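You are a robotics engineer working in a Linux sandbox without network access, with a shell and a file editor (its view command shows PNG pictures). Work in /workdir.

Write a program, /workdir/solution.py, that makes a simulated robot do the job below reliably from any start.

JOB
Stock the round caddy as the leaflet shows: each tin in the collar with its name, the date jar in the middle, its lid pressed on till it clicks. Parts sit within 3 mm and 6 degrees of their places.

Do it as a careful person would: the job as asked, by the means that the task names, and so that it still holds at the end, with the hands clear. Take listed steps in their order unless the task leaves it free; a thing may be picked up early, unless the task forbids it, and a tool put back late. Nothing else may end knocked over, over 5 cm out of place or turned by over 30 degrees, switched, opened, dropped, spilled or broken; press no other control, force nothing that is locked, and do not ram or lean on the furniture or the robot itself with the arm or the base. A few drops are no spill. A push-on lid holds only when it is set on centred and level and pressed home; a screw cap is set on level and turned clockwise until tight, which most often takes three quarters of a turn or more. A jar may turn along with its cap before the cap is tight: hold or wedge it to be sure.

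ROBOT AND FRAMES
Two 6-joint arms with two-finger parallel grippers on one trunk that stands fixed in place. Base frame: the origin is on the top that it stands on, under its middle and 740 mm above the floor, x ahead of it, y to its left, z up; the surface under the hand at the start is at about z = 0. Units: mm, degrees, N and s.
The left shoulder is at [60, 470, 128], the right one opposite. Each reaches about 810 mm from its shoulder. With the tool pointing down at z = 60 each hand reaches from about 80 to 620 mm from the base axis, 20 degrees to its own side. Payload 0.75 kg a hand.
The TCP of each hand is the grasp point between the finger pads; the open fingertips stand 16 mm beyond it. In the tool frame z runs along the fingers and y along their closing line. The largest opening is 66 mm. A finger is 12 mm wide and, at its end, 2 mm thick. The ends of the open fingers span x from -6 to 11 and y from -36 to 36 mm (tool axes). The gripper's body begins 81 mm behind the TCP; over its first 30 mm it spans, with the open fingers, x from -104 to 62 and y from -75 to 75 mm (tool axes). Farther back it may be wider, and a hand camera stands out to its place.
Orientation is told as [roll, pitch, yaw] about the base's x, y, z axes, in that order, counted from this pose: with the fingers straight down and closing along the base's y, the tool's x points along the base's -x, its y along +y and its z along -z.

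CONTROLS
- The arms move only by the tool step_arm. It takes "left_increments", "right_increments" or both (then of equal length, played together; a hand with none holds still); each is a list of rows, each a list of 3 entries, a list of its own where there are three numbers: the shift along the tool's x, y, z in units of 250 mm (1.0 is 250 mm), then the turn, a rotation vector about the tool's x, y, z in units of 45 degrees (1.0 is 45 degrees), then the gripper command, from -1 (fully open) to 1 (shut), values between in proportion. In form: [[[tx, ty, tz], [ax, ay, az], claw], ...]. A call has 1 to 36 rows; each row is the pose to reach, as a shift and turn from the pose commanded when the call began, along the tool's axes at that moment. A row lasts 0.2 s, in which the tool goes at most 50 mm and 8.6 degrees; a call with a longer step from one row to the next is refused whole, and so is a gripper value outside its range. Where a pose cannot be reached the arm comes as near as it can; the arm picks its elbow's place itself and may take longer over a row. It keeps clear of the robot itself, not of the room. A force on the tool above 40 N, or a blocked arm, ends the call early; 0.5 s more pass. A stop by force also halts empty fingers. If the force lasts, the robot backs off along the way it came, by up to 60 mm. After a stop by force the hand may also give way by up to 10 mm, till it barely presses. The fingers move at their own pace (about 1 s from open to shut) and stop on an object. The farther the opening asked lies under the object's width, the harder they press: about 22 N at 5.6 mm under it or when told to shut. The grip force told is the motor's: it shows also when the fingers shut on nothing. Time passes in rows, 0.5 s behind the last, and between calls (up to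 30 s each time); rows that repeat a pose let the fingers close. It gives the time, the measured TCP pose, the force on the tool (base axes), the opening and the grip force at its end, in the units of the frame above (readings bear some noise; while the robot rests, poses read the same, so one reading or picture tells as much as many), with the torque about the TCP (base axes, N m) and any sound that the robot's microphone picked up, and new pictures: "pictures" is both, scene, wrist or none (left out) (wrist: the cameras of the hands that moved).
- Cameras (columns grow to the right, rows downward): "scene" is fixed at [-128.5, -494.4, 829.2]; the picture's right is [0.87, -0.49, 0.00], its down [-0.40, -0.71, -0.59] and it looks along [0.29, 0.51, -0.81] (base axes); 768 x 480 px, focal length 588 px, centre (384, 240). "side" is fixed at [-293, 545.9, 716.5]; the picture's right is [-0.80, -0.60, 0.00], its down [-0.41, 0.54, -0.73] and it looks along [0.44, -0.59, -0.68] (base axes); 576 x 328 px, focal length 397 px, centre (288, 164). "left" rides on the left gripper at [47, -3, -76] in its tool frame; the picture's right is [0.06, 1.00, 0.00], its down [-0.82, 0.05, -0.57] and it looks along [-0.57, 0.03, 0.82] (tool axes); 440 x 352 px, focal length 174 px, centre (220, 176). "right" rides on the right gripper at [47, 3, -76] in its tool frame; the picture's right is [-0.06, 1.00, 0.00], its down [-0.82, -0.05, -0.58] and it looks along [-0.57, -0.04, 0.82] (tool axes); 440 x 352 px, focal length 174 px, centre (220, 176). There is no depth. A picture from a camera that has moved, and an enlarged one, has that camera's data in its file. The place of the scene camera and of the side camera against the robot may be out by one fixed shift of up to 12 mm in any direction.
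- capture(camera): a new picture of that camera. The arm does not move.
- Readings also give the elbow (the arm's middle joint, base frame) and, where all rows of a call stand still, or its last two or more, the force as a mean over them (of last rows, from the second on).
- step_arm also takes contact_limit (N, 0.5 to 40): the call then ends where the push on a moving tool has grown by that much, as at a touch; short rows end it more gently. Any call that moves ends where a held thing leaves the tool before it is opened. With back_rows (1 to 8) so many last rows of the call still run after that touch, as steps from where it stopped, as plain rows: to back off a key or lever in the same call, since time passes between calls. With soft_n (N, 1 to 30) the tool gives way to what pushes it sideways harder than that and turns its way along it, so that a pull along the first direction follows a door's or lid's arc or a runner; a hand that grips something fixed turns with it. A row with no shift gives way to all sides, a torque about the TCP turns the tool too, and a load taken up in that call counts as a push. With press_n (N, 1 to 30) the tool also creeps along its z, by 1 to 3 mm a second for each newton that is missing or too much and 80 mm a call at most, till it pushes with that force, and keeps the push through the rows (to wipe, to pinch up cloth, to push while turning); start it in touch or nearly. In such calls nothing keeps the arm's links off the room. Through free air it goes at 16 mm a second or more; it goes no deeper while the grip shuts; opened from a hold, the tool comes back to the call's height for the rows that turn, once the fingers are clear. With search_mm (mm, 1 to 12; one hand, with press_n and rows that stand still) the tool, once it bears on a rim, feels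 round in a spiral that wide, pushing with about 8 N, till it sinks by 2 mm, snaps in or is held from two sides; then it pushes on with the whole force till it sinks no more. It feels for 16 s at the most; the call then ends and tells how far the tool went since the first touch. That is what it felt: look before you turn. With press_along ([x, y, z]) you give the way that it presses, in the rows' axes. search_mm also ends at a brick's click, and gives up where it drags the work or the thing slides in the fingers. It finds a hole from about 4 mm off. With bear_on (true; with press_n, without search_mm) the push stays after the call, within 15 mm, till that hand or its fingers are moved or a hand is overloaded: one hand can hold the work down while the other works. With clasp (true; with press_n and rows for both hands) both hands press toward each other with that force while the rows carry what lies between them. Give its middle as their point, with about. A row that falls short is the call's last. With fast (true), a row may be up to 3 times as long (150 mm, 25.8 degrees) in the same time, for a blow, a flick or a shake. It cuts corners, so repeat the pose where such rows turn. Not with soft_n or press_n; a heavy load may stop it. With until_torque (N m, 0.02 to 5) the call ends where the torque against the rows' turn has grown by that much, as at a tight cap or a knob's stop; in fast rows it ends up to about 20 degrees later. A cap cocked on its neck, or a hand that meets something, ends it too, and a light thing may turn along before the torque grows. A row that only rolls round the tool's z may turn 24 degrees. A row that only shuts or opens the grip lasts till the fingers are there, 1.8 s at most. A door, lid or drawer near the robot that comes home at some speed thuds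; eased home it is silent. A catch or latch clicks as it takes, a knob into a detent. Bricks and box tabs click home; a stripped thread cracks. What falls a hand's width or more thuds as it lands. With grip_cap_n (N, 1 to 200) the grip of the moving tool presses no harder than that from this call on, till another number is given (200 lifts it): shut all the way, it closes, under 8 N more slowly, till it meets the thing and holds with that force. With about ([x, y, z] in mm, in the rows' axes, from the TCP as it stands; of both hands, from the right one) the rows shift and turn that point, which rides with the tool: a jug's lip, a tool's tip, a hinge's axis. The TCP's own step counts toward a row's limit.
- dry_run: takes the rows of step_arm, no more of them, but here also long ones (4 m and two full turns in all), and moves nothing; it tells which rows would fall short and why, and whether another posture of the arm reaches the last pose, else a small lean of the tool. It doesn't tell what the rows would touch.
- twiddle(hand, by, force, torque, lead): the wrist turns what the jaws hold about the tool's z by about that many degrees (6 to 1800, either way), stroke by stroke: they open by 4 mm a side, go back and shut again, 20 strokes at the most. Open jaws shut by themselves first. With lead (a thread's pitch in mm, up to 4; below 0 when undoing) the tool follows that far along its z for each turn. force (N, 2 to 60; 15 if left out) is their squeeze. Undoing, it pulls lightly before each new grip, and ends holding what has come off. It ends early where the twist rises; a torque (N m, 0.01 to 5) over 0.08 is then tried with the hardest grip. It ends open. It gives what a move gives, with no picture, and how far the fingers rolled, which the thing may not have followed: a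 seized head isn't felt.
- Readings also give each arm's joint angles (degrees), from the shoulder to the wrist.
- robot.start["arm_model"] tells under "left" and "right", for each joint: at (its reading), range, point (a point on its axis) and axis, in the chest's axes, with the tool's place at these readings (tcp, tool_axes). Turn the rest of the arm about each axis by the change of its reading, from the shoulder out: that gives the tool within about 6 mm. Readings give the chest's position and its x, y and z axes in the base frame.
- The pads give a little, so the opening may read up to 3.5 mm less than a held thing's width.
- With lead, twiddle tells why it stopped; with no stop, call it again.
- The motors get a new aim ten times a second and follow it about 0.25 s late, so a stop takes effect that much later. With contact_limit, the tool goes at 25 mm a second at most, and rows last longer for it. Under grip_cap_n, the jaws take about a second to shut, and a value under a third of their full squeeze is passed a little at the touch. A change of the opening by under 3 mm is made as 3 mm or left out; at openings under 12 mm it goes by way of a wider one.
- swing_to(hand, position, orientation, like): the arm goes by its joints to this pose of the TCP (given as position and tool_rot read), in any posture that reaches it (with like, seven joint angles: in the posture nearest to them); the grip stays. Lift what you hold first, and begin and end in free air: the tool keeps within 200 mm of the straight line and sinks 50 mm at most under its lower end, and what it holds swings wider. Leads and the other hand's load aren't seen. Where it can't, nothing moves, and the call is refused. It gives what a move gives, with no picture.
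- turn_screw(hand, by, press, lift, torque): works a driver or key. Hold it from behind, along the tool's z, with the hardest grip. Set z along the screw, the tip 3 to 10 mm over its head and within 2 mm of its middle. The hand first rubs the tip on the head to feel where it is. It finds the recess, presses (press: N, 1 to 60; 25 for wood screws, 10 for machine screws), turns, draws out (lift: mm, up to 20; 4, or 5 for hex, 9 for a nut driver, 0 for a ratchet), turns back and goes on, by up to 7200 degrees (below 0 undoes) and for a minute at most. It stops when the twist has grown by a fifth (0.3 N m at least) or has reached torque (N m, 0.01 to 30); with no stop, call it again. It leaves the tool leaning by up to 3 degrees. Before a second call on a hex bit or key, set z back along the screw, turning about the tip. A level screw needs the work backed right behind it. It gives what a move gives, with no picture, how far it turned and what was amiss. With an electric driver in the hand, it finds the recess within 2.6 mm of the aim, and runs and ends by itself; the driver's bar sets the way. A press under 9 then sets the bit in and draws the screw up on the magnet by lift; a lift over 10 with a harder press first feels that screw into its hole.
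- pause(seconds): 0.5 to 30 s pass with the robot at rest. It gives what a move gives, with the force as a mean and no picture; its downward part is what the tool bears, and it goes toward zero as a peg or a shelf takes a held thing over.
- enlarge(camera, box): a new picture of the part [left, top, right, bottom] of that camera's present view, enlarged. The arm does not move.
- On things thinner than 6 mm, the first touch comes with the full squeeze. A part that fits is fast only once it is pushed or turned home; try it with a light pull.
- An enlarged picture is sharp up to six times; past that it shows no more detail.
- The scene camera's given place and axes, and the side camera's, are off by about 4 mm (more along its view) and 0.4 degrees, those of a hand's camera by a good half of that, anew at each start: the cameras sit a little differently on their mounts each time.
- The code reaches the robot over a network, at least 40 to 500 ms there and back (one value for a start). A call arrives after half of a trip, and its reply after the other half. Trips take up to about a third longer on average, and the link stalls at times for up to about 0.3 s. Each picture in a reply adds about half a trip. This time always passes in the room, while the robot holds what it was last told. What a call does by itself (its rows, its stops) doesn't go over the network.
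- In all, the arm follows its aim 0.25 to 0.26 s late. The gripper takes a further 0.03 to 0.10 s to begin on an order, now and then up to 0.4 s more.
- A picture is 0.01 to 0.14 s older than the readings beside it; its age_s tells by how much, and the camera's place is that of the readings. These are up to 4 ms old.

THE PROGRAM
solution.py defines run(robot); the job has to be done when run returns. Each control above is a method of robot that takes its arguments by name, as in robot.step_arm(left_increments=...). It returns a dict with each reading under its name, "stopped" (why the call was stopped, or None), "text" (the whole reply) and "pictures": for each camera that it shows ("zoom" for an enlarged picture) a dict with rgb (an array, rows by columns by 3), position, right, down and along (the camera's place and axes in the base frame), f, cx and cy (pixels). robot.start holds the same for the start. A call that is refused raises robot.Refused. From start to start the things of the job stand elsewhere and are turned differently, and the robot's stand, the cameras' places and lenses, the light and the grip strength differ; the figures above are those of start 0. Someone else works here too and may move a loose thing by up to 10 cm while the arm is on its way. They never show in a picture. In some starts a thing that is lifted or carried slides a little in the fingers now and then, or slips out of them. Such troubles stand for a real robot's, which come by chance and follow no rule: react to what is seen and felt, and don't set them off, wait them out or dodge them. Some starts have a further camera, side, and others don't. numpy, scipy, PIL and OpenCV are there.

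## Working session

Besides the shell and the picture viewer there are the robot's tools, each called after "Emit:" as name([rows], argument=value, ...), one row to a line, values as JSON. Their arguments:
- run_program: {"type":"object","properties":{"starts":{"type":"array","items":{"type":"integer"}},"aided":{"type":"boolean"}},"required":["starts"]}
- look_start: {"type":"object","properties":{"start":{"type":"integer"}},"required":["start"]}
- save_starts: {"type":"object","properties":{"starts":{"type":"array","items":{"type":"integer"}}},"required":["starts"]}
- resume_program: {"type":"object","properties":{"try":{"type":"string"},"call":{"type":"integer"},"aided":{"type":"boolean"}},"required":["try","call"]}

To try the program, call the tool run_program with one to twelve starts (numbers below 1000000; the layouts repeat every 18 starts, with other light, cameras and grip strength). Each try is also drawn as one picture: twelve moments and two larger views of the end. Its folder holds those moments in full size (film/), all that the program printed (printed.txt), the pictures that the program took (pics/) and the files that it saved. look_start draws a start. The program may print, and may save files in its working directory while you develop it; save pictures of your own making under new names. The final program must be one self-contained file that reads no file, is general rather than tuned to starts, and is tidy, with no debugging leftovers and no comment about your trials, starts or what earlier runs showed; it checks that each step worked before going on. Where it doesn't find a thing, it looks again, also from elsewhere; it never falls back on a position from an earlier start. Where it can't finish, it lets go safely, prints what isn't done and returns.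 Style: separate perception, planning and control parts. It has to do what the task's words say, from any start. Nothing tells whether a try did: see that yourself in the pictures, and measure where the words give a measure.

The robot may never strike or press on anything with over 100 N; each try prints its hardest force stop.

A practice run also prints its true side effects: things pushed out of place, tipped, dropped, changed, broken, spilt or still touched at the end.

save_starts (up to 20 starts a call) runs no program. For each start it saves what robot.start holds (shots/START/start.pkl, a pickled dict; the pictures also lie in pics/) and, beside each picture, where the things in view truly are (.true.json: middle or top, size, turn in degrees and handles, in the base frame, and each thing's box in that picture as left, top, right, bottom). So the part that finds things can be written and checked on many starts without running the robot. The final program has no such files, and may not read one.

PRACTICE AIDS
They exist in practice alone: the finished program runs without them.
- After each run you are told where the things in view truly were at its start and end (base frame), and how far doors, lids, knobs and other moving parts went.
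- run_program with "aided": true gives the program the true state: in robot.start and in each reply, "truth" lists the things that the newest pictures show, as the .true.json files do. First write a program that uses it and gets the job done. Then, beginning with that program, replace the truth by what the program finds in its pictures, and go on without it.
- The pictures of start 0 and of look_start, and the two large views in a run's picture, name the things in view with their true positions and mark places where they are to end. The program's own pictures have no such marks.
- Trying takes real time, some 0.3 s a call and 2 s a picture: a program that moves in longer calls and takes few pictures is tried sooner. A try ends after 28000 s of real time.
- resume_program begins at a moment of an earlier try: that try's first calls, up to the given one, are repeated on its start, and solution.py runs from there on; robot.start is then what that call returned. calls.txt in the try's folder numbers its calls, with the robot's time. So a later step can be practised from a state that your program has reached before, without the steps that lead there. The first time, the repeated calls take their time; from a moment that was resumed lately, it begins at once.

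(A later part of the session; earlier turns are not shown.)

```bash
cd /workdir; cat src/00_head.py src/10_things.py src/20_view.py
```

```text
"""Stock the round caddy in the leaflet's order: date jar, its lid, then the eight tins.

Perception fits edge models of the caddy and the parts to the pictures, planning picks
arm, grasp and route against a clearance model, and control drives the soft joints with
their friction made up for. Lengths are in mm, angles in radians unless a name says deg.
"""
import itertools
from collections import Counter
from contextlib import suppress
from dataclasses import dataclass
from functools import lru_cache

import cv2
import numpy as np
from scipy import ndimage, sparse
from scipy.optimize import linear_sum_assignment
from scipy.sparse.csgraph import dijkstra
from scipy.spatial.transform import Rotation

# ======================================================================================
# Geometry
# ======================================================================================

DEG = np.pi / 180
UP = np.array([0.0, 0.0, 1.0])
TOOL_DOWN = np.diag([-1.0, 1.0, -1.0])


class Trouble(Exception):
    """A step did not work out; the caller may look again and retry."""


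def unit(v):
    v = np.asarray(v, float)
    return v / np.maximum(np.linalg.norm(v, axis=-1, keepdims=True), 1e-12)


def norm(v):
    return float(np.linalg.norm(v))


def wrap(angle):
    return (angle + np.pi) % (2 * np.pi) - np.pi


def angle_between(a, b):
    return float(np.arccos(np.clip(unit(a) @ unit(b), -1, 1)))


def rot_z(a):
    c, s = np.cos(a), np.sin(a)
    return np.array([[c, -s, 0], [s, c, 0], [0, 0, 1.0]])


def rot_y(a):
    c, s = np.cos(a), np.sin(a)
    return np.array([[c, 0, s], [0, 1.0, 0], [-s, 0, c]])


def rot_vec(v):
    return cv2.Rodrigues(np.asarray(v, float))[0]


def vec_of(rotation):
    return Rotation.from_matrix(rotation).as_rotvec()


def swing(a, b):
    """The shortest rotation that takes direction a to direction b."""
    axis = np.cross(a, b)
    if norm(axis) < 1e-9:
        axis = np.cross(a, [1.0, 0.1, 0.0])
    return rot_vec(unit(axis) * angle_between(a, b))


def heading(a):
    """Level unit vectors at the angles a."""
    a = np.asarray(a, float)
    return np.stack([np.cos(a), np.sin(a), np.zeros_like(a)], -1)


def around(count, phase=0.0):
    return heading(phase + np.arange(count) * 2 * np.pi / count)


def level_grid(reach, step, heights=(0.0,)):
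    """Shifts on a level grid within a circle."""
    ticks = np.arange(-int(reach / step), int(reach / step) + 1) * step
    grid = np.array(list(itertools.product(ticks, ticks, heights)), float)
    return grid[np.hypot(grid[:, 0], grid[:, 1]) <= reach + 0.3 * step]


class Pose:
    """A rigid frame: its axes as the columns of R, its origin p."""

    def __init__(self, R=None, p=(0, 0, 0)):
        self.R = np.eye(3) if R is None else np.asarray(R, float)
        self.p = np.asarray(p, float)

    def __matmul__(self, other):
        return Pose(self.R @ other.R, self.R @ other.p + self.p)

    @property
    def axis(self):
        return self.R[:, 2]

    @property
    def lean(self):
        return angle_between(self.axis, UP)

    @property
    def yaw(self):
        return float(np.arctan2(self.R[1, 0], self.R[0, 0]))

    def inverse(self):
        return Pose(self.R.T, -self.R.T @ self.p)

    def to_world(self, points):
        return np.asarray(points, float) @ self.R.T + self.p

    def to_local(self, points):
        return (np.asarray(points, float) - self.p) @ self.R

    def shifted(self, shift):
        return Pose(self.R, self.p + shift)

    def turned(self, rotation, about=None):
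        about = self.p if about is None else about
        return Pose(rotation @ self.R, about + rotation @ (self.p - about))

    def minus(self, other):
        """Turn (as a rotation vector) and shift that take the other pose to this one."""
        return np.r_[vec_of(self.R @ other.R.T), self.p - other.p]


@dataclass
class Cylinder:
    """A solid cylinder along the z axis of its pose."""
    pose: Pose
    radius: float
    low: float
    high: float

    def distance(self, points):
        local = self.pose.to_local(points)
        out = np.hypot(local[..., 0], local[..., 1]) - self.radius
        over = np.maximum(self.low - local[..., 2], local[..., 2] - self.high)
        return np.hypot(np.maximum(out, 0), np.maximum(over, 0)) + np.minimum(np.maximum(out, over), 0)

    def hides(self, points, eye, grow=0.0):
        """Which of the points lie behind this cylinder as seen from the eye."""
        start = self.pose.to_local(points)
        ray = self.pose.to_local(eye) - start
        a = ray[:, 0] ** 2 + ray[:, 1] ** 2 + 1e-9
        b = start[:, 0] * ray[:, 0] + start[:, 1] * ray[:, 1]
        root = b * b - a * (start[:, 0] ** 2 + start[:, 1] ** 2 - (self.radius + grow) ** 2)
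        half = np.sqrt(np.maximum(root, 0))
        rise = np.where(np.abs(ray[:, 2]) < 1e-6, 1e-6, ray[:, 2])
        ends = (np.array([[self.low - grow], [self.high + grow]]) - start[:, 2]) / rise
        enter = np.maximum(np.maximum((-b - half) / a, ends.min(0)), 0)
        leave = np.minimum(np.minimum((-b + half) / a, ends.max(0)), 1)
        return (root > 0) & (enter < leave)


def hidden(cylinders, points, eye, grow=0.0):
    behind = np.zeros(len(points), bool)
    for cylinder in cylinders:
        behind |= cylinder.hides(points, eye, grow)
    return behind


def nearest(solids, points):
    """How far each point is from the nearest of the solids."""
    return np.min([solid.distance(points) for solid in solids], 0)


# ======================================================================================
# What the things and the hand look like
# ======================================================================================

PLATE_RADIUS, PLATE_TOP, COLLAR_TOP, COLLAR_RING = 138.0, 20.0, 32.0, 82.0
RED_DOT = np.array([-125.0, 0.0, PLATE_TOP])
BOARD_TOP = 10.0
LID_PLUG = 6.0
FALLEN = 40 * DEG  # a part that leans farther has fallen over
JAR, LID = "date jar", "date jar lid"
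# The collars' names anticlockwise from the red dot, as the leaflet shows them from above.
COLLAR_NAMES = ["sesame", "coconut", "cardamom", "ghee", "pumpkin seed", "cashew", "pistachio", "walnut"]
LEAFLET_ORDER = [JAR, LID, "pistachio", "cashew", "pumpkin seed", "ghee",
                 "cardamom", "coconut", "sesame", "walnut"]
COLLARS = {**dict(zip(COLLAR_NAMES, COLLAR_RING * around(8, 202.5 * DEG))), JAR: np.zeros(3)}


def circle_edges(centre, radius, outward, count):
    """Points of a level circle, with tangents that have the side 'outward' (+1, -1) on their right."""
    spokes = around(count, 0.5 * np.pi / count)
    return np.asarray(centre) + radius * spokes, outward * np.cross(UP, spokes)


class TurnedShape:
    """A solid of revolution over its frame's origin, made of drums (radius, low, high).

    Rings (radius, height) are the edges that show on its top, on its side and inside its mouth.
    """
    signed = False

    def __init__(self, drums, top_rings, side_rings, inner_rings, grip_height, most_tilt=np.pi):
        self.drums = [Cylinder(Pose(), *drum) for drum in drums]
        self.grip_height, self.grip_width = grip_height, 2 * self.drums[-1].radius
        self.skin = np.vstack([d.radius * around(16) + z * UP for d in self.drums for z in (d.low, d.high)])
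        self.radius, self.height = max(d.radius for d in self.drums), self.drums[-1].high
        self.top_rings, self.most_tilt = top_rings, most_tilt
        rings = [(circle_edges(z * UP, r, 1, int(1.5 * r)), wall)
                 for wall, group in ((0, top_rings), (1, side_rings), (-1, inner_rings)) for r, z in group]
        self.points, self.tangents = (np.vstack([ring[k] for ring, _ in rings]) for k in (0, 1))
        self.walls = np.concatenate([np.full(len(ring[0]), wall) for ring, wall in rings])

    def solids(self, pose):
        return [Cylinder(pose, d.radius, d.low, d.high) for d in self.drums]

    def edges(self, eye):
        """The rings' points and the drums' outlines, except where they are hidden or run together."""
        sight = unit(eye - self.points)
        facing = self.walls * (sight * unit(self.points * [1, 1, 0])).sum(1)
        apart = (self.walls == 0) | (facing * np.minimum(self.height - self.points[:, 2], 15) > 0.9) | (sight[:, 2] < 0)
        points, tangents, inner = [self.points[apart]], [self.tangents[apart]], self.walls[apart] < 0
        bearing, away = np.arctan2(eye[1], eye[0]), np.hypot(eye[0], eye[1])
        for drum in self.drums:
            if away > 1.3 * drum.radius:
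                heights = np.arange(drum.low + 2, drum.high - 1, 4.5)
                for side in (-1, 1):
                    rim = drum.radius * heading(bearing + side * np.arccos(drum.radius / away))
                    points.append(rim + np.outer(heights, UP))
                    tangents.append(np.tile(UP, (len(heights), 1)))
        points, tangents = np.vstack(points), np.vstack(tangents)
        seen = ~hidden(self.drums, points, eye, -0.8)
        seen[np.nonzero(inner)[0]] = sight[apart][inner, 2] > 0.25
        return points[seen], tangents[seen]

    def resting(self, axis, place, floor):
        """Its pose with this axis, its middle over the place, and its lowest point on the floor."""
        across = np.hypot(axis[0], axis[1])
        lowest = min(z * axis[2] - d.radius * across for d in self.drums for z in (d.low, d.high))
        return Pose(swing(UP, axis), np.r_[(place - 0.5 * self.height * axis)[:2], floor - lowest])

    def middle(self, pose):
        return pose.to_world(0.5 * self.height * UP)

    def top(self, pose):
        return pose.to_world(self.height * UP)


TIN_SHAPE = TurnedShape([(25, 0, 46)], [(24.9, 45.2), (20, 46)], [(24.9, 37.6), (25, 0.8)], [(20, 44.2)], 36.0)
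JAR_SHAPE = TurnedShape([(29, 0, 66)], [(29, 65.7), (26.3, 65.8)], [(28.9, 60.7), (28.8, 0.8)], [(26.3, 61)], 56.0)
LID_SHAPE = TurnedShape([(25, 0, LID_PLUG), (29, LID_PLUG, 12.5), (8.2, 12.5, 23), (12.9, 23, 33)],
                        [(28.9, 12.1), (12.7, 32.8)], [(28.9, 6.7), (13, 23.6)], [], 31.5, 50 * DEG)
SHAPES = {name: {JAR: JAR_SHAPE, LID: LID_SHAPE}.get(name, TIN_SHAPE) for name in LEAFLET_ORDER}
# Where each part belongs, in the caddy's frame.
SEATS = {name: Pose(p=centre + PLATE_TOP * UP) for name, centre in COLLARS.items()}
SEATS[LID] = SEATS[JAR].shifted((JAR_SHAPE.height - LID_PLUG) * UP)
# Each tin's paint: logarithms of red to green and of green to blue, and of its brightness.
TIN_PAINTS = {"pistachio": (0.43, -0.40, 4.6), "cashew": (-0.19, -0.33, 4.55), "pumpkin seed": (-0.33, 0.45, 4.45),
              "ghee": (0.24, 0.97, 4.65), "cardamom": (0.08, 0.08, 4.05), "coconut": (0.06, 0.08, 5.1),
              "sesame": (0.89, 0.14, 4.25), "walnut": (0.37, 0.35, 4.3)}
PAINT_SCATTER = np.array([0.09, 0.14, 0.28])


class CaddyShape:
    """The caddy's edges between wood and not wood; the latter lies right of each tangent."""
    signed = True

    def __init__(self, seated=()):
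        rims, labels = [], []
        for name, centre in COLLARS.items():
            bore = SHAPES[name].radius + 1
            rims.append(circle_edges(centre + COLLAR_TOP * UP, bore + 3, -1, 32))
            rims.append(circle_edges(centre + (COLLAR_TOP - 1.4) * UP, bore, 1, 32))
        for out in around(8, 22.5 * DEG):
            centre, side = 122.6 * out + (PLATE_TOP + 0.6) * UP, np.cross(UP, out)
            for sign in (-1, 1):
                for across, along, count in ((8.6 * out, 25 * side, 9), (27.2 * side, 6 * out, 4)):
                    points = centre + sign * across + np.outer(np.linspace(-1, 1, count), along)
                    labels.append((points, np.tile(-sign * np.cross(UP, unit(across)), (count, 1))))
        self.rims, self.labels = ([np.vstack(part) for part in zip(*edges)] for edges in (rims, labels))
        self.plate = circle_edges((PLATE_TOP - 0.7) * UP, PLATE_RADIUS, 1, 96)
        self.collars = [Cylinder(SEATS[name], SHAPES[name].radius + 5, 0, COLLAR_TOP + 1 - PLATE_TOP) for name in COLLARS]
        self.contents = [solid for name in seated for solid in SHAPES[name].solids(SEATS[name])]

    def edges(self, eye):
        far = ((eye - self.plate[0])[:, :2] * self.plate[0][:, :2]).sum(1) < 0
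        low = [np.vstack([a, b[far]]) for a, b in zip(self.labels, self.plate)]
        seen = ~hidden(self.collars, low[0], eye)
        points, tangents = (np.vstack([a, b[seen]]) for a, b in zip(self.rims, low))
        seen = ~hidden(self.contents, points, eye, 1.5)
        return points[seen], tangents[seen]


class Leaflet:
    """The leaning sheet on its stand; the origin is the middle of its lower edge."""
    signed = False
    WIDTH, LENGTH, SLOPE = 420.0, 297.0, rot_y(28 * DEG)[:, 2]

    def __init__(self, pose=None):
        self.pose = pose

    def edges(self, eye):
        side = np.array([0.0, 1.0, 0.0])
        across = np.outer(np.linspace(-0.5, 0.5, 40), self.WIDTH * side)
        up = np.outer(np.linspace(0, 1, 30), self.LENGTH * self.SLOPE)
        points = np.vstack([across, across + up[-1], up + across[0], up + across[-1]]) + 2 * UP
        return points, np.vstack([np.tile(side, (80, 1)), np.tile(self.SLOPE, (60, 1))])

    def distance(self, points):
        x, y, z = np.moveaxis(self.pose.to_local(points), -1, 0)
        face = np.maximum(z * self.SLOPE[0] - x * self.SLOPE[2], z - self.LENGTH * self.SLOPE[2])
        return np.maximum(face, np.abs(y) - self.WIDTH / 2)


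FULL_OPENING = 66.0
# Cross-sections of a finger: tool z, x from, x to, and y from, y to beyond half the opening.
FINGER_SECTIONS = np.array([[16, -4, 7, 0, 2], [8, -6, 9, 0.3, 5], [0, -8, 11, 0.5, 8], [-8, -11, 13, 0.8, 11],
                            [-16, -13, 15, 1, 13.5], [-26, -17, 18, 1.5, 17], [-36, -20, 21, 2, 20],
                            [-46, -24, 27, 2.2, 22], [-56, -27, 31, 2.5, 23], [-72, -22, 23, 2.5, 23]])


def box_points(*sides):
    """A grid of points in a box; each side is given as (from, to, number of points)."""
    return np.array(list(itertools.product(*(np.linspace(*side) for side in sides))))


# The hand behind the fingers: its camera, the fingers' rail, the bracket opposite the camera, the wrist.
HAND_BODY = np.vstack([box_points((33, 62, 3), (-17, 17, 3), (-92, -63, 2)),
                       box_points((-35, 30, 4), (-75, 75, 9), (-70, -70, 1)),
                       box_points((-110, -50, 4), (-28, 28, 4), (-140, -88, 2)),
                       box_points((-45, 45, 2), (-45, 45, 2), (-200, -110, 3))])


def finger_points(side, opening):
    """Points on one finger's outline in the tool frame."""
    return np.array([[x, side * (opening / 2 + y), z] for z, x0, x1, y0, y1 in FINGER_SECTIONS
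                     for x in (x0, (x0 + x1) / 2, x1) for y in (y0, y1)])


def hand_points(opening):
    return np.vstack([finger_points(-1, opening), finger_points(1, opening), HAND_BODY])


class FingerGap:
    """The two fingers' inner edges as the hand's camera sees them, in the tool frame."""
    signed = False

    def __init__(self, opening):
        edge = np.linspace([-3.8, opening / 2, 10.0], [-11.0, opening / 2, -40.0], 30)
        self.points = np.vstack([edge, edge * [1, -1, 1]])
        self.tangents = np.tile(unit(edge[-1] - edge[0]), (60, 1))

    def edges(self, eye):
        return self.points, self.tangents


# ======================================================================================
# Perception: pictures and edge fitting
# ======================================================================================

def camera_pose(picture):
    u, _, v = np.linalg.svd(np.stack([picture["right"], picture["down"], picture["along"]], 1))
    return Pose(u @ v, picture["position"])


class View:
    """A picture, where it was taken from, and which of its pixels the fingers cover."""

    def __init__(self, picture, pose=None):
        self.rgb = np.ascontiguousarray(picture["rgb"], np.uint8)
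        self.pose = camera_pose(picture) if pose is None else pose
        self.gain = 140 / max(np.percentile(self.rgb[::4, ::4], 75), 40)
        self.focal = float(picture["f"])
        self.centre = np.array([picture["cx"], picture["cy"]]) - 0.5
        self.free = np.zeros(self.rgb.shape[:2], np.uint8)
        self.free[3:-3, 3:-3] = 1

    def cover(self, points):
        """Marks the outline of these points as not showing the room."""
        ahead = self.pose.to_local(points)[:, 2] > 3
        outline = cv2.convexHull(np.round(self.project(points[ahead])).astype(np.int32))
        cv2.fillConvexPoly(self.free, outline, 0)
        cv2.polylines(self.free, [outline], True, 0, max(2, int(0.05 * self.focal)))

    def project(self, points):
        local = self.pose.to_local(points)
        return self.centre + self.focal * local[..., :2] / np.maximum(local[..., 2:], 1.0)

    def pixel_size(self, point):
        return max(self.pose.to_local(point)[2], 1.0) / self.focal

    @staticmethod
    def sample(image, pixels):
        """Interpolated values of an image at an array of pixels; zero outside it."""
        shape, count = pixels.shape[:-1], pixels[..., 0].size
        flat = np.zeros((count // 1024 * 1024 + 1024, 2), np.float32)
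        flat[:count] = np.clip(pixels.reshape(-1, 2), -1e4, 1e4)
        values = cv2.remap(image, flat.reshape(-1, 1024, 2), None, cv2.INTER_LINEAR)
        return values.reshape((-1,) + image.shape[2:])[:count].reshape(shape + image.shape[2:])

    def shows(self, points):
        return self.sample(self.free, self.project(points)) > 0

    def colours(self, points):
        return self.sample(self.rgb, self.project(points)).astype(np.float32)

    @lru_cache(maxsize=8)
    def channels(self, signed):
        """What edges are sought in: how unlike wood a pixel is, or its brightness and hue."""
        r, g, b = cv2.split(cv2.GaussianBlur(self.rgb.astype(np.float32), (0, 0), 0.6) * np.float32(self.gain))
        if signed:
            return np.dstack([b - 0.55 * r, 0 * r])
        total = r + g + b + 60
        return np.dstack([100 * np.log(total), 500 * (r - g) / total, 350 * (g - b) / total])

    @lru_cache(maxsize=20)
    def edge_field(self, signed, blur):
        """Edge directions as a vector field of at most unit length; unsigned ones at twice their angle."""
        image = self.channels(signed)
        if signed or blur > 1:
            image = cv2.GaussianBlur(image, (0, 0), blur / 2)
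        gx, gy = (cv2.Sobel(image, cv2.CV_32F, *d, scale=0.125) for d in ((1, 0), (0, 1)))
        xx, yy, xy = (gx * gx).sum(2), (gy * gy).sum(2), (gx * gy).sum(2)
        if signed:
            vectors = np.dstack([gx[..., 0], gy[..., 0]]) / np.sqrt(xx + yy + 9)[..., None]
        else:
            vectors = np.dstack([xx - yy, 2 * xy]) / (xx + yy + 6)[..., None]
        return cv2.GaussianBlur(vectors * self.free[..., None], (0, 0), blur * 0.7)

    def edge_points(self, shape, pose, hiders=(), cropped=True):
        """The shape's edge points that can be seen from here: in space, as pixels, and their normals."""
        points, tangents = shape.edges(pose.to_local(self.pose.p))
        points, tangents = pose.to_world(points), tangents @ pose.R.T
        seen = ~hidden(hiders, points, self.pose.p, 1.5)
        if cropped:
            seen &= self.shows(points)
        points, tangents = points[seen], tangents[seen]
        pixels = self.project(points)
        along = unit(self.project(points + 0.1 * tangents) - pixels)
        return points, pixels, np.stack([-along[:, 1], along[:, 0]], 1)


def edge_votes(view, shape, pose, shifts, blur_mm, hiders=(), stride=1):
    """For each shift of the pose: the summed agreement of edges with the shape's, and how many were in view."""
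    points, _, normals = view.edge_points(shape, pose, hiders, cropped=False)
    points, normals = points[::stride], normals[::stride]
    if not shape.signed:
        normals = np.stack([normals[:, 0] ** 2 - normals[:, 1] ** 2, 2 * normals[:, 0] * normals[:, 1]], 1)
    local = (view.pose.to_local(points).astype(np.float32)[None]
             + (shifts @ view.pose.R).astype(np.float32)[:, None])
    pixels = local[..., :2] * (view.focal / np.maximum(local[..., 2:], 1)) + view.centre.astype(np.float32)
    vectors = view.edge_field(shape.signed, float(np.clip(round(2 * blur_mm / view.pixel_size(pose.p)) / 2, 0.5, 5)))
    votes = view.sample(vectors, pixels).reshape(len(shifts), -1) @ normals.ravel().astype(np.float32)
    return votes, view.sample(view.free, pixels).sum(1), len(points)


def scan(views, shape, poses, shifts, blur_mm, hiders=(), keep=1, stride=1):
    """Tries each pose at each shift; gives the best (score, pose) pairs, one for a pose at most."""
    found = []
    for pose in poses:
        parts = [edge_votes(view, shape, pose, shifts, blur_mm, hiders, stride) for view in views]
        votes, seen = sum(p[0] for p in parts), sum(p[1] for p in parts)
        scores = votes / (seen + 0.25 * max(p[2] for p in parts) + 1)
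        best = int(np.argmax(scores))
        found.append((float(scores[best]), pose.shifted(shifts[best])))
    return sorted(found, key=lambda item: -item[0])[:keep]


def nearest_edges(view, signed, pixels, normals, reach):
    """How far along each normal the likeliest edge lies (pixels), and its strength."""
    steps = np.linspace(-reach, reach, 25)
    half = max(0.6, reach / 8)
    probes = pixels[:, None] + steps[None, :, None] * normals[:, None]
    image, across = view.channels(signed), half * normals[:, None]
    slope = (view.sample(image, probes + across) - view.sample(image, probes - across)) / (2 * half)
    slope = slope[..., 0] if signed else np.linalg.norm(slope, axis=2)
    slope *= view.sample(view.free, probes)
    peak = (slope[:, 1:-1] >= slope[:, :-2]) & (slope[:, 1:-1] > slope[:, 2:])
    merit = peak * np.sqrt(np.maximum(slope[:, 1:-1], 0)) * np.exp(-1.2 * (steps[1:-1] / reach) ** 2)
    rows, best = np.arange(len(pixels)), merit.argmax(1) + 1
    before, top, after = (slope[rows, best + k] for k in (-1, 0, 1))
    vertex = np.clip(0.5 * (before - after) / np.minimum(before - 2 * top + after, -1e-6), -0.5, 0.5)
    return steps[best] + vertex * (steps[1] - steps[0]), np.where(merit.max(1) > 0, top, 0)


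@dataclass
class Fit:
    pose: Pose
    support: float          # share of the visible edge points that lie on an edge
    count: int              # number of edge points in view
    covariance: np.ndarray  # of turn and shift about the pose's origin


def refine(views, shape, pose, spread, reaches_mm, hiders=(), anchor=None):
    """Draws the shape onto the nearest edges; spread is how far (turn, shift) it may leave the anchor."""
    anchor = anchor or pose
    prior = np.diag(1 / np.asarray(spread, float) ** 2)
    hessian, support, count = prior, 0.0, 0
    for reach_mm in reaches_mm:
        rows, gaps, weights, scales = [np.zeros((0, 6))], [np.zeros(0)], [np.zeros(0)], [np.zeros(0)]
        for view in views:
            points, pixels, normals = view.edge_points(shape, pose, hiders)
            if len(points) < 4:
                continue
            reach = max(reach_mm / view.pixel_size(pose.p), 1.6)
            gap, strength = nearest_edges(view, shape.signed, pixels, normals, reach)
            local = view.pose.to_local(points)
            slant = -(normals * local[:, :2]).sum(1) / local[:, 2]
            pull = (np.c_[normals, slant] * view.focal / local[:, 2:]) @ view.pose.R.T
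            rows.append(np.c_[np.cross(points - pose.p, pull), pull])
            gaps.append(gap)
            weights.append(strength ** 2 / (strength ** 2 + 6))
            scales.append(np.full(len(gap), max(0.3 * reach, 0.5)))
        rows, gaps, weights, scales = map(np.concatenate, (rows, gaps, weights, scales))
        step, count = np.zeros(6), len(gaps)
        for _ in range(4):
            trust = weights / (1 + ((gaps - rows @ step) / scales) ** 2)
            hessian = rows.T @ (rows * trust[:, None]) + prior
            step = np.linalg.solve(hessian, rows.T @ (gaps * trust) - prior @ pose.minus(anchor))
        support = float((weights * np.exp(-0.5 * ((gaps - rows @ step) / (1.2 * scales)) ** 2)).sum() / max(count, 1))
        pose = pose.turned(rot_vec(step[:3])).shifted(step[3:])
    return Fit(pose, support, count, np.linalg.inv(hessian))


def spread(tilt_deg, spin_deg, level_mm, height_mm):
    return np.array([tilt_deg * DEG, tilt_deg * DEG, spin_deg * DEG, level_mm, level_mm, height_mm])


def top_view(view, centre, half, step):
    """The level plane through the centre as the view shows it: grid points, their colours, which are seen."""
    ticks = np.arange(-half, half + step / 2, step)
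    points = np.asarray(centre, float) + np.stack([*np.meshgrid(ticks, ticks), np.zeros((len(ticks),) * 2)], -1)
    return points, view.colours(points), view.shows(points)


def peaks(image, count, apart):
    """Rows and columns of the highest local maxima."""
    rows, cols = np.nonzero(image >= cv2.dilate(image, np.ones((2 * apart + 1,) * 2, np.uint8)))
    order = np.argsort(-image[rows, cols])[:count]
    return list(zip(rows[order], cols[order]))
```

```bash
cd /workdir; cat src/22_caddy.py src/24_parts.py
```

```text
# ======================================================================================
# Perception: the caddy
# ======================================================================================

CADDY_SUPPORT = 0.55
WORK_CENTRE, WORK_HALF = np.array([300.0, 40.0, 0.0]), 600.0


def track_caddy(view, shape, guess, doubt_mm, doubt_deg, yaws_deg):
    """Fits the caddy near a guess. doubt_deg is how far the camera may be turned from where it is told."""
    leans = (-doubt_deg, 0, doubt_deg) if doubt_deg else (0,)
    poses = [guess.turned(rot_vec(np.array([a, b, yaw]) * DEG))
             for a in leans for b in leans for yaw in yaws_deg]
    step = float(np.clip(doubt_mm / 8, 1.5, 3.5))
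    heights = (-3 * doubt_deg, 0, 3 * doubt_deg) if doubt_deg else (0,)
    starts = scan([view], shape, poses, level_grid(doubt_mm, step, heights), 0.7 * step,
                  keep=4, stride=5 if len(poses) > 20 else 3)
    loose = spread(2 + doubt_deg, 5, 10, 4 + 3 * doubt_deg)
    fits = [refine([view], shape, pose, loose, (5, 4, 3, 2.5, 2, 1.5, 1.2)) for _, pose in starts]
    best = max(fits, key=lambda fit: fit.support)
    return best if best.support > CADDY_SUPPORT and best.count > 110 else None


def brown_discs(view, count):
    """Places where the view shows a disc of brown wood of the plate's size."""
    step = 6.0
    points, rgb, seen = top_view(view, WORK_CENTRE + PLATE_TOP * UP, WORK_HALF, step)
    r, g, b = cv2.split(rgb + 4)
    brown = np.clip((r / g - 1.2) / 0.15, -1, 1) * (g > 0.9 * b) * seen
    ticks = np.arange(-30, 31) * step
    radius = np.hypot(*np.meshgrid(ticks, ticks))
    kernel = 1.0 * (radius < PLATE_RADIUS) - 1.3 * ((radius > PLATE_RADIUS + 5) & (radius < PLATE_RADIUS + 40))
    match = cv2.filter2D((brown + 0.3 * seen).astype(np.float32), -1, kernel, borderType=cv2.BORDER_CONSTANT)
    return [points[at] * [1, 1, 0] for at in peaks(match, count, 8)]


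def face_red_dot(view, pose):
    """Turns the pose by eighths till the red dot is where it belongs; None if the dot is not seen."""
    turns = [pose @ Pose(rot_z(k * 45 * DEG)) for k in range(8)]
    redness = []
    for turn in turns:
        spot, wood = (turn.to_world(RED_DOT + offsets) for offsets in
                      (3 * around(6), np.array([[14, 0, 0], [17, 0, 0], [9, 7, 0], [9, -7, 0]])))
        if not view.shows(spot).all():
            redness.append(0.0)
            continue
        (r, g, b), (wr, wg, wb) = (np.median(view.colours(p), 0) + 5 for p in (spot, wood))
        redness.append(min((r - 2 * g + b) / r - (wr - 2 * wg + wb) / wr, 1.0) * (r > 1.3 * g) * (r > 0.9 * wr))
    second, first = np.argsort(redness)[-2:]
    return turns[first] if redness[first] > 0.17 and redness[first] > redness[second] + 0.12 else None


def find_caddy(view, doubt_deg=0.0):
    """Seeks the caddy in the whole view; its turn is found only up to an eighth."""
    for centre in brown_discs(view, 3):
        fit = track_caddy(view, CaddyShape(), Pose(p=centre), 35, doubt_deg, np.arange(0, 45, 3))
        if fit:
            return fit
    return None


# ======================================================================================
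# Perception: the parts
# ======================================================================================

def stances(shape, near=None):
    """Ways to stand with the top where a pose has it: on the table, on a board, or leaning over a board's edge."""
    place = (near or Pose()).to_world(shape.top_rings[0][1] * UP)
    poses = [shape.resting(UP, place, floor) for floor in (0, BOARD_TOP)]
    poses += [shape.resting(np.cos(tilt) * UP + np.sin(tilt) * way, place, 0)
              for tilt, ways in ((14 * DEG, 8), (23 * DEG, 12)) for way in around(ways)]
    return [pose.shifted((place - pose.to_world(shape.top_rings[0][1] * UP)) * [1, 1, 0]) for pose in poses]


class EdgeSweep:
    """The edges of several views, cast onto level planes; those of real things add up at their height."""
    STEP, PLANE = 2.0, 50.0

    def __init__(self, views, centre, half):
        self.corner = np.array([centre[0] - half[0], centre[1] - half[1]])
        self.size = tuple(int(2 * h / self.STEP) + 1 for h in half)
        self.fields, self.levels = [], {}
        for view in views:
            eye = view.pose.p
            if eye[2] < 150:
                continue
            ticks = np.arange(-1.6, 1.6, self.STEP / (eye[2] - self.PLANE)) * (eye[2] - self.PLANE)
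            xs, ys = (eye[k] + ticks[np.abs(eye[k] + ticks - centre[k]) < half[k] + 60] for k in (0, 1))
            if min(len(xs), len(ys)) < 10:
                continue
            points = np.stack([*np.meshgrid(xs, ys), np.full((len(ys), len(xs)), self.PLANE)], -1)
            pixels = view.project(points)
            image = view.sample(view.channels(False), pixels)
            gx, gy = (cv2.Sobel(image, cv2.CV_32F, *d, scale=0.125) for d in ((1, 0), (0, 1)))
            xx, yy, xy = (gx * gx).sum(2), (gy * gy).sum(2), (gx * gy).sum(2)
            weight = cv2.erode(1.0 * view.sample(view.free, pixels), np.ones((3, 3)))
            weight *= unit(eye - points)[..., 2] ** 3 * min(250 / eye[2], 1)
            field = np.dstack([(xx - yy) / (xx + yy + 12), 2 * xy / (xx + yy + 12), np.ones_like(xx)])
            self.fields.append((eye, np.array([xs[0], ys[0]]), (field * weight[..., None]).astype(np.float32)))

    def level(self, height):
        height = 2 * round(height / 2)
        if height not in self.levels:
            total = np.zeros(self.size[::-1] + (3,), np.float32)
            for eye, corner, field in self.fields:
                scale = (eye[2] - self.PLANE) / (eye[2] - height)
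                shift = (eye[:2] + scale * (self.corner - eye[:2]) - corner) / self.STEP
                total += cv2.warpAffine(field, np.c_[scale * np.eye(2), shift], self.size,
                                        flags=cv2.INTER_LINEAR | cv2.WARP_INVERSE_MAP)
            total = cv2.GaussianBlur(total, (0, 0), 0.5)
            self.levels[height] = [np.pad(total[..., k] / (total[..., 2] + 0.25), 30) for k in (0, 1)]
        return self.levels[height]

    def ring_scores(self, shape, pose):
        """How well the shape's top rings meet edges, for the pose shifted to each cell."""
        total, count = np.zeros(self.size[::-1], np.float32), 0
        for radius, height in shape.top_rings:
            points, tangents = circle_edges(height * UP, radius, 1, int(radius))
            for point, tangent in zip(pose.to_world(points), tangents @ pose.R.T):
                twice = 2 * np.arctan2(tangent[1], tangent[0])
                col, row = np.round(point[:2] / self.STEP).astype(int) + 30
                for image, share in zip(self.level(point[2]), (np.cos(twice), np.sin(twice))):
                    total -= np.float32(share) * image[row:row + self.size[1], col:col + self.size[0]]
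                count += 1
        return total / count

    def seeds(self, shape, count):
        """The likeliest poses of the shape with their scores."""
        poses = stances(shape)
        scores = np.array([self.ring_scores(shape, pose) for pose in poses])
        best = scores.max(0)
        return [(float(best[row, col]), poses[scores[:, row, col].argmax()]
                 .shifted(np.r_[self.corner + self.STEP * np.array([col, row]), 0]))
                for row, col in peaks(best, count, 10)]


def best_views(views, point, slack=1):
    """The views that show the point largest and most nearly from above."""
    showing = [view for view in views if (~view.shows(point + 22 * around(6))).sum() <= slack]
    return sorted(showing, key=lambda view: view.pixel_size(point) / unit(view.pose.p - point)[2])[:4]


def agreement(views, shape, pose, hiders=()):
    """How well the pictures' edges run along the shape's, from about 0 for chance to 1."""
    return scan(views, shape, [pose], np.zeros((1, 3)), 0.6, hiders)[0][0]


def evidence(views, shape, fit, hiders=()):
    """How much speaks for a fit: each edge point counts for it if it lies sharply on an edge, else against it."""
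    tallies = [edge_votes(view, shape, fit.pose, np.zeros((1, 3)), 0.6, hiders) for view in views]
    along = sum(float(votes[0] - 0.45 * seen[0]) for votes, seen, _ in tallies)
    return (along + (fit.support - 0.55) * fit.count) / (200 * len(views))


def settle(views, shape, poses, doubt_mm, hiders=(), lean_deg=5.0):
    """The best (agreement, pose) that the shape takes on from any of these poses; upright ones are favoured."""
    step = max(1.5, doubt_mm / 6)
    starts = [pose for _, pose in scan(views, shape, poses, level_grid(doubt_mm, step), step, hiders, len(poses))]
    starts = starts[:4] + [pose for pose in starts[4:] if pose.lean < 2 * DEG]
    fits = [refine(views, shape, pose, spread(min(lean_deg, 2 if pose.lean < 2 * DEG else 5), 5, 8, 2.5),
                   (3, 2.5, 2, 1.5, 1.2, 1, 0.8), hiders).pose for pose in starts]
    return max(((agreement(views, shape, pose, hiders), pose) for pose in fits),
               key=lambda fit: fit[0] + 0.05 * (fit[1].lean < 5 * DEG))


def paint_of(rgb):
    """Colours as logarithms of red to green, green to blue and brightness."""
    r, g, b = np.moveaxis(np.log(rgb + 10), -1, 0)
    return np.stack([r - g, g - b, (r + g + b) / 3], -1)


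def tin_paint(views, pose, hiders):
    """The paint that the views show on a tin; glare is passed over."""
    spokes, samples = around(24), []
    points = pose.to_world(np.vstack([22.6 * spokes + 46 * UP] + [25 * spokes + z * UP for z in (6, 11, 42)]))
    normals = np.vstack([np.tile(UP, (24, 1)), np.tile(spokes, (3, 1))]) @ pose.R.T
    for view in views:
        facing = (unit(view.pose.p - points) * normals).sum(1) > 0.4
        seen = facing & view.shows(points) & ~hidden(hiders, points, view.pose.p, 2.0)
        samples.append(paint_of(view.colours(points[seen]) * view.gain))
    samples = np.vstack(samples)
    samples = samples[np.argsort(np.hypot(samples[:, 0], samples[:, 1]))]
    return np.median(samples[len(samples) // 3:], 0) if len(samples) else np.zeros(3)


@dataclass
class Sighting:
    shape: TurnedShape
    pose: Pose
    agreement: float
    paint: np.ndarray = None

    @property
    def middle(self):
        return self.shape.middle(self.pose)

    @property
    def merit(self):
        return self.agreement - 0.04 * (self.pose.lean > FALLEN)

    def mismatch(self, name):
        if SHAPES[name] is not self.shape:
            return 99.0
        colour = 1.0 if self.paint is None else norm((self.paint - TIN_PAINTS[name]) / PAINT_SCATTER)
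        return 4 * (0.8 - self.merit) + colour


WORST_MISMATCH = 4.0
LEAST_AGREEMENT = {TIN_SHAPE: 0.48, JAR_SHAPE: 0.42, LID_SHAPE: 0.38}


def sight(views, shape, poses, doubt_mm, hiders=(), lean_deg=5.0, least=None):
    """The shape near one of these poses, if the views show it there."""
    views = best_views(views, shape.middle(poses[0]))
    if not views:
        return None
    agreed, pose = settle(views, shape, poses, doubt_mm, hiders, lean_deg)
    views = best_views(views, shape.middle(pose))
    if agreed < (least or LEAST_AGREEMENT[shape]) or not views:
        return None
    return Sighting(shape, pose, agreed, tin_paint(views, pose, hiders) if shape is TIN_SHAPE else None)


def stood_up(shape, pose):
    """What is seen to lean by only a few degrees stands flat."""
    return pose.turned(swing(pose.axis, UP), about=shape.top(pose)) if pose.lean < 6 * DEG else pose


def sits_at(shape, pose, seat):
    """Whether a part is down in its seat; one on the rim would stand higher or lean."""
    miss = shape.top(pose) - shape.top(seat)
    return norm(miss[:2]) < 4.5 and abs(miss[2]) < 4.5 and pose.lean < 5 * DEG


def turned_over(shape, pose):
    return pose @ Pose(rot_y(np.pi), shape.height * UP)


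def tumbled(shape, middle, steps):
    """The shape about its middle, with its axis pointing every way in which it can be taken up."""
    tilts = [tilt for tilt in np.linspace(0, np.pi, steps + 1) if tilt <= shape.most_tilt]
    axes = [np.cos(tilt) * UP + np.sin(tilt) * way for tilt in tilts
            for way in around(max(round(2 * steps * np.sin(tilt)), 1))]
    return [Pose(swing(UP, axis), middle - 0.5 * shape.height * axis) for axis in axes]


def painted_share(views, name, points):
    """How much of what the views show round each point has this tin's paint."""
    total, seen = 0.0, 0
    for view in views:
        unlike = (paint_of(view.rgb * view.gain) - TIN_PAINTS[name]) / (1.8 * PAINT_SCATTER)
        like = cv2.GaussianBlur(np.exp(-0.5 * (unlike ** 2).sum(2)), (0, 0), 14 / view.pixel_size(points.mean(0)))
        total, seen = total + view.sample(like, view.project(points)) * view.shows(points), seen + view.shows(points)
    return total / np.maximum(seen, 1)


def sight_fallen(views, name, centre, half, caddy, taken):
    """Sightings of what may be a part that has come to rest in any way, on the table or on the caddy."""
    shape, seeds, cells = SHAPES[name], [], box_points((-48, 48, 25), (-48, 48, 25), (0, 70, 8))
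    for tile in itertools.product(*(np.arange(50 - h, h, 100) for h in half)):
        place = np.r_[centre[:2] + tile, 0.5 * shape.height]
        middles, near = place + cells, best_views(views, place, slack=5)
        on_caddy = np.linalg.norm((middles - caddy.p)[:, :2], axis=1) < PLATE_RADIUS
        likely = np.where(on_caddy, np.isin(cells[:, 2], (20, 30, 40, 70)), cells[:, 2] <= BOARD_TOP)
        likely &= nearest(taken, middles) > 12
        if near and name in TIN_PAINTS:
            likely &= painted_share(near, name, middles) > LEAST_PAINT
        if near and likely.any():
            seeds += scan(near, shape, tumbled(shape, place, 8), cells[likely], 3.0, keep=30, stride=2)
    sightings, places = [], []
    for _, pose in sorted(seeds, key=lambda seed: -seed[0]):
        place = shape.middle(pose)
        near = best_views(views, place)
        if near and len(places) < 8 and all(norm(place - other) > 22 for other in places):
            places.append(place)
            starts = scan(near, shape, tumbled(shape, place, 16), level_grid(12, 2.4, np.arange(-6, 7, 3)), 1.8,
                          taken_near(taken, place), keep=8, stride=2)
            sightings += [sight(views, shape, [start], 2, taken, least=0.42) for _, start in starts]
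    return sightings


def taken_near(taken, place):
    return [solid for solid in taken if isinstance(solid, Cylinder) and solid.distance(place) < 50]


LEAST_PAINT = 0.1


def find_parts(views, centre, half, names, taken, expected, fallen=()):
    """Seeks the named parts in a region, away from the taken solids; a part is likeliest where it is expected."""
    sweep, options = EdgeSweep(views, centre, half), [(0.0, found) for found in fallen]
    for name, pose in expected.items():
        if (np.abs(pose.p - centre)[:2] < half).all():
            options.append((0.1, sight(views, SHAPES[name], [pose] + stances(SHAPES[name], pose), 6)))
    for shape in {SHAPES[name]: None for name in names}:
        sure = [solid for bonus, found in options if found and found.agreement + bonus > 0.66
                for solid in found.shape.solids(found.pose)]
        seeds = [pose for score, pose in sweep.seeds(shape, 90) if score > 0.3
                 and nearest(taken + sure, shape.middle(pose)) > 14]
        options += [(0.0, sight(views, shape, stances(shape, pose), 8))
                    for pose in seeds[:12 if shape is TIN_SHAPE else 5]]
    sightings = []
    for _, found in sorted((o for o in options if o[1]), key=lambda o: -o[0] - o[1].merit):
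        if all(norm(found.middle - other.middle) > 40 for other in sightings):
            sightings.append(found)
    costs = np.full((len(sightings), len(names)), WORST_MISMATCH)
    for (row, found), (col, name) in itertools.product(enumerate(sightings), enumerate(names)):
        away = norm(found.pose.p - expected[name].p) if name in expected else 50
        costs[row, col] = min(found.mismatch(name) - 2.0 * (away < 15) + 1.0 * (away > 130), WORST_MISMATCH)
    return {names[col]: stood_up(sightings[row].shape, sightings[row].pose)
            for row, col in zip(*linear_sum_assignment(costs)) if costs[row, col] < WORST_MISMATCH}


def find_leaflet(views, caddy):
    """The leaflet stands behind the caddy, facing the robot."""
    poses = [Pose(rot_z(yaw * DEG), caddy.p + [190, 0, 0]) for yaw in range(-8, 9, 2)]
    shifts = level_grid(130, 5.0)
    score, pose = scan(views, Leaflet(), poses, shifts[np.abs(shifts[:, 0]) < 60], 3.0, stride=2)[0]
    return Leaflet(pose) if score > 0.3 else None


def find_in_hand(view, shape, holds, down):
    """How the shape sits in the fingers, in the tool's frame.

    It likeliest sits as in one of the earlier holds or has slid from there along 'down'; a turn about
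    the pads has to show the more clearly the larger it is.
    """
    def fitted(poses, shifts, turn_deg, shift_mm):
        loose = np.array([0.3 * DEG, turn_deg * DEG, 0.3 * DEG, shift_mm, 1, 0.7 * shift_mm])
        return [refine([view], shape, pose, loose, (2, 1.5, 1.2, 1, 0.8))
                for _, pose in scan([view], shape, poses, shifts, 1.0, keep=8)]

    def strangeness(pose, hold):
        shift = hold.to_world(shape.grip_height * UP) - pose.to_world(shape.grip_height * UP)
        turn = angle_between(pose.axis, hold.axis) / DEG
        return 0.012 * min(turn, 2) + 0.002 * turn + 0.004 * norm(np.cross(shift, down)) + 0.001 * norm(shift)

    turns = [holds[-1].turned(rot_y(angle * DEG), about=np.zeros(3)) for angle in range(-33, 34, 3)]
    fits = (fitted(holds, np.outer(np.arange(-8, 17), unit(down * [1, 0, 1])), 0.3, 1.2)
            + fitted(turns, level_grid(15, 1.2)[:, [0, 2, 1]], 1.5, 4.0))
    best = max(fits, key=lambda fit: evidence([view], shape, fit) - min(strangeness(fit.pose, hold) for hold in holds))
    return Sighting(shape, best.pose, agreement([view], shape, best.pose))


def bare_table(views, solids):
    """Spots where the views show nothing but the grey table top, with no board near."""
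    step, grey, other = 5.0, 0.0, 0.0
    for view in views:
        points, rgb, seen = top_view(view, WORK_CENTRE, WORK_HALF, step)
        seen &= unit(view.pose.p - points)[..., 2] > 0.6
        r, g, b = cv2.split(rgb * view.gain + 10)
        plain = (r < 1.25 * b) & (g > 45)
        grey, other = grey + (seen & plain), other + (seen & ~plain)
    disc = cv2.getStructuringElement(cv2.MORPH_ELLIPSE, (17, 17))
    bare = cv2.erode((grey > other).astype(np.uint8), disc)[::2, ::2] > 0
    spots = points[::2, ::2][bare]
    return spots[(spots[:, 0] > 30) & (nearest(solids, spots) > 30)]
```

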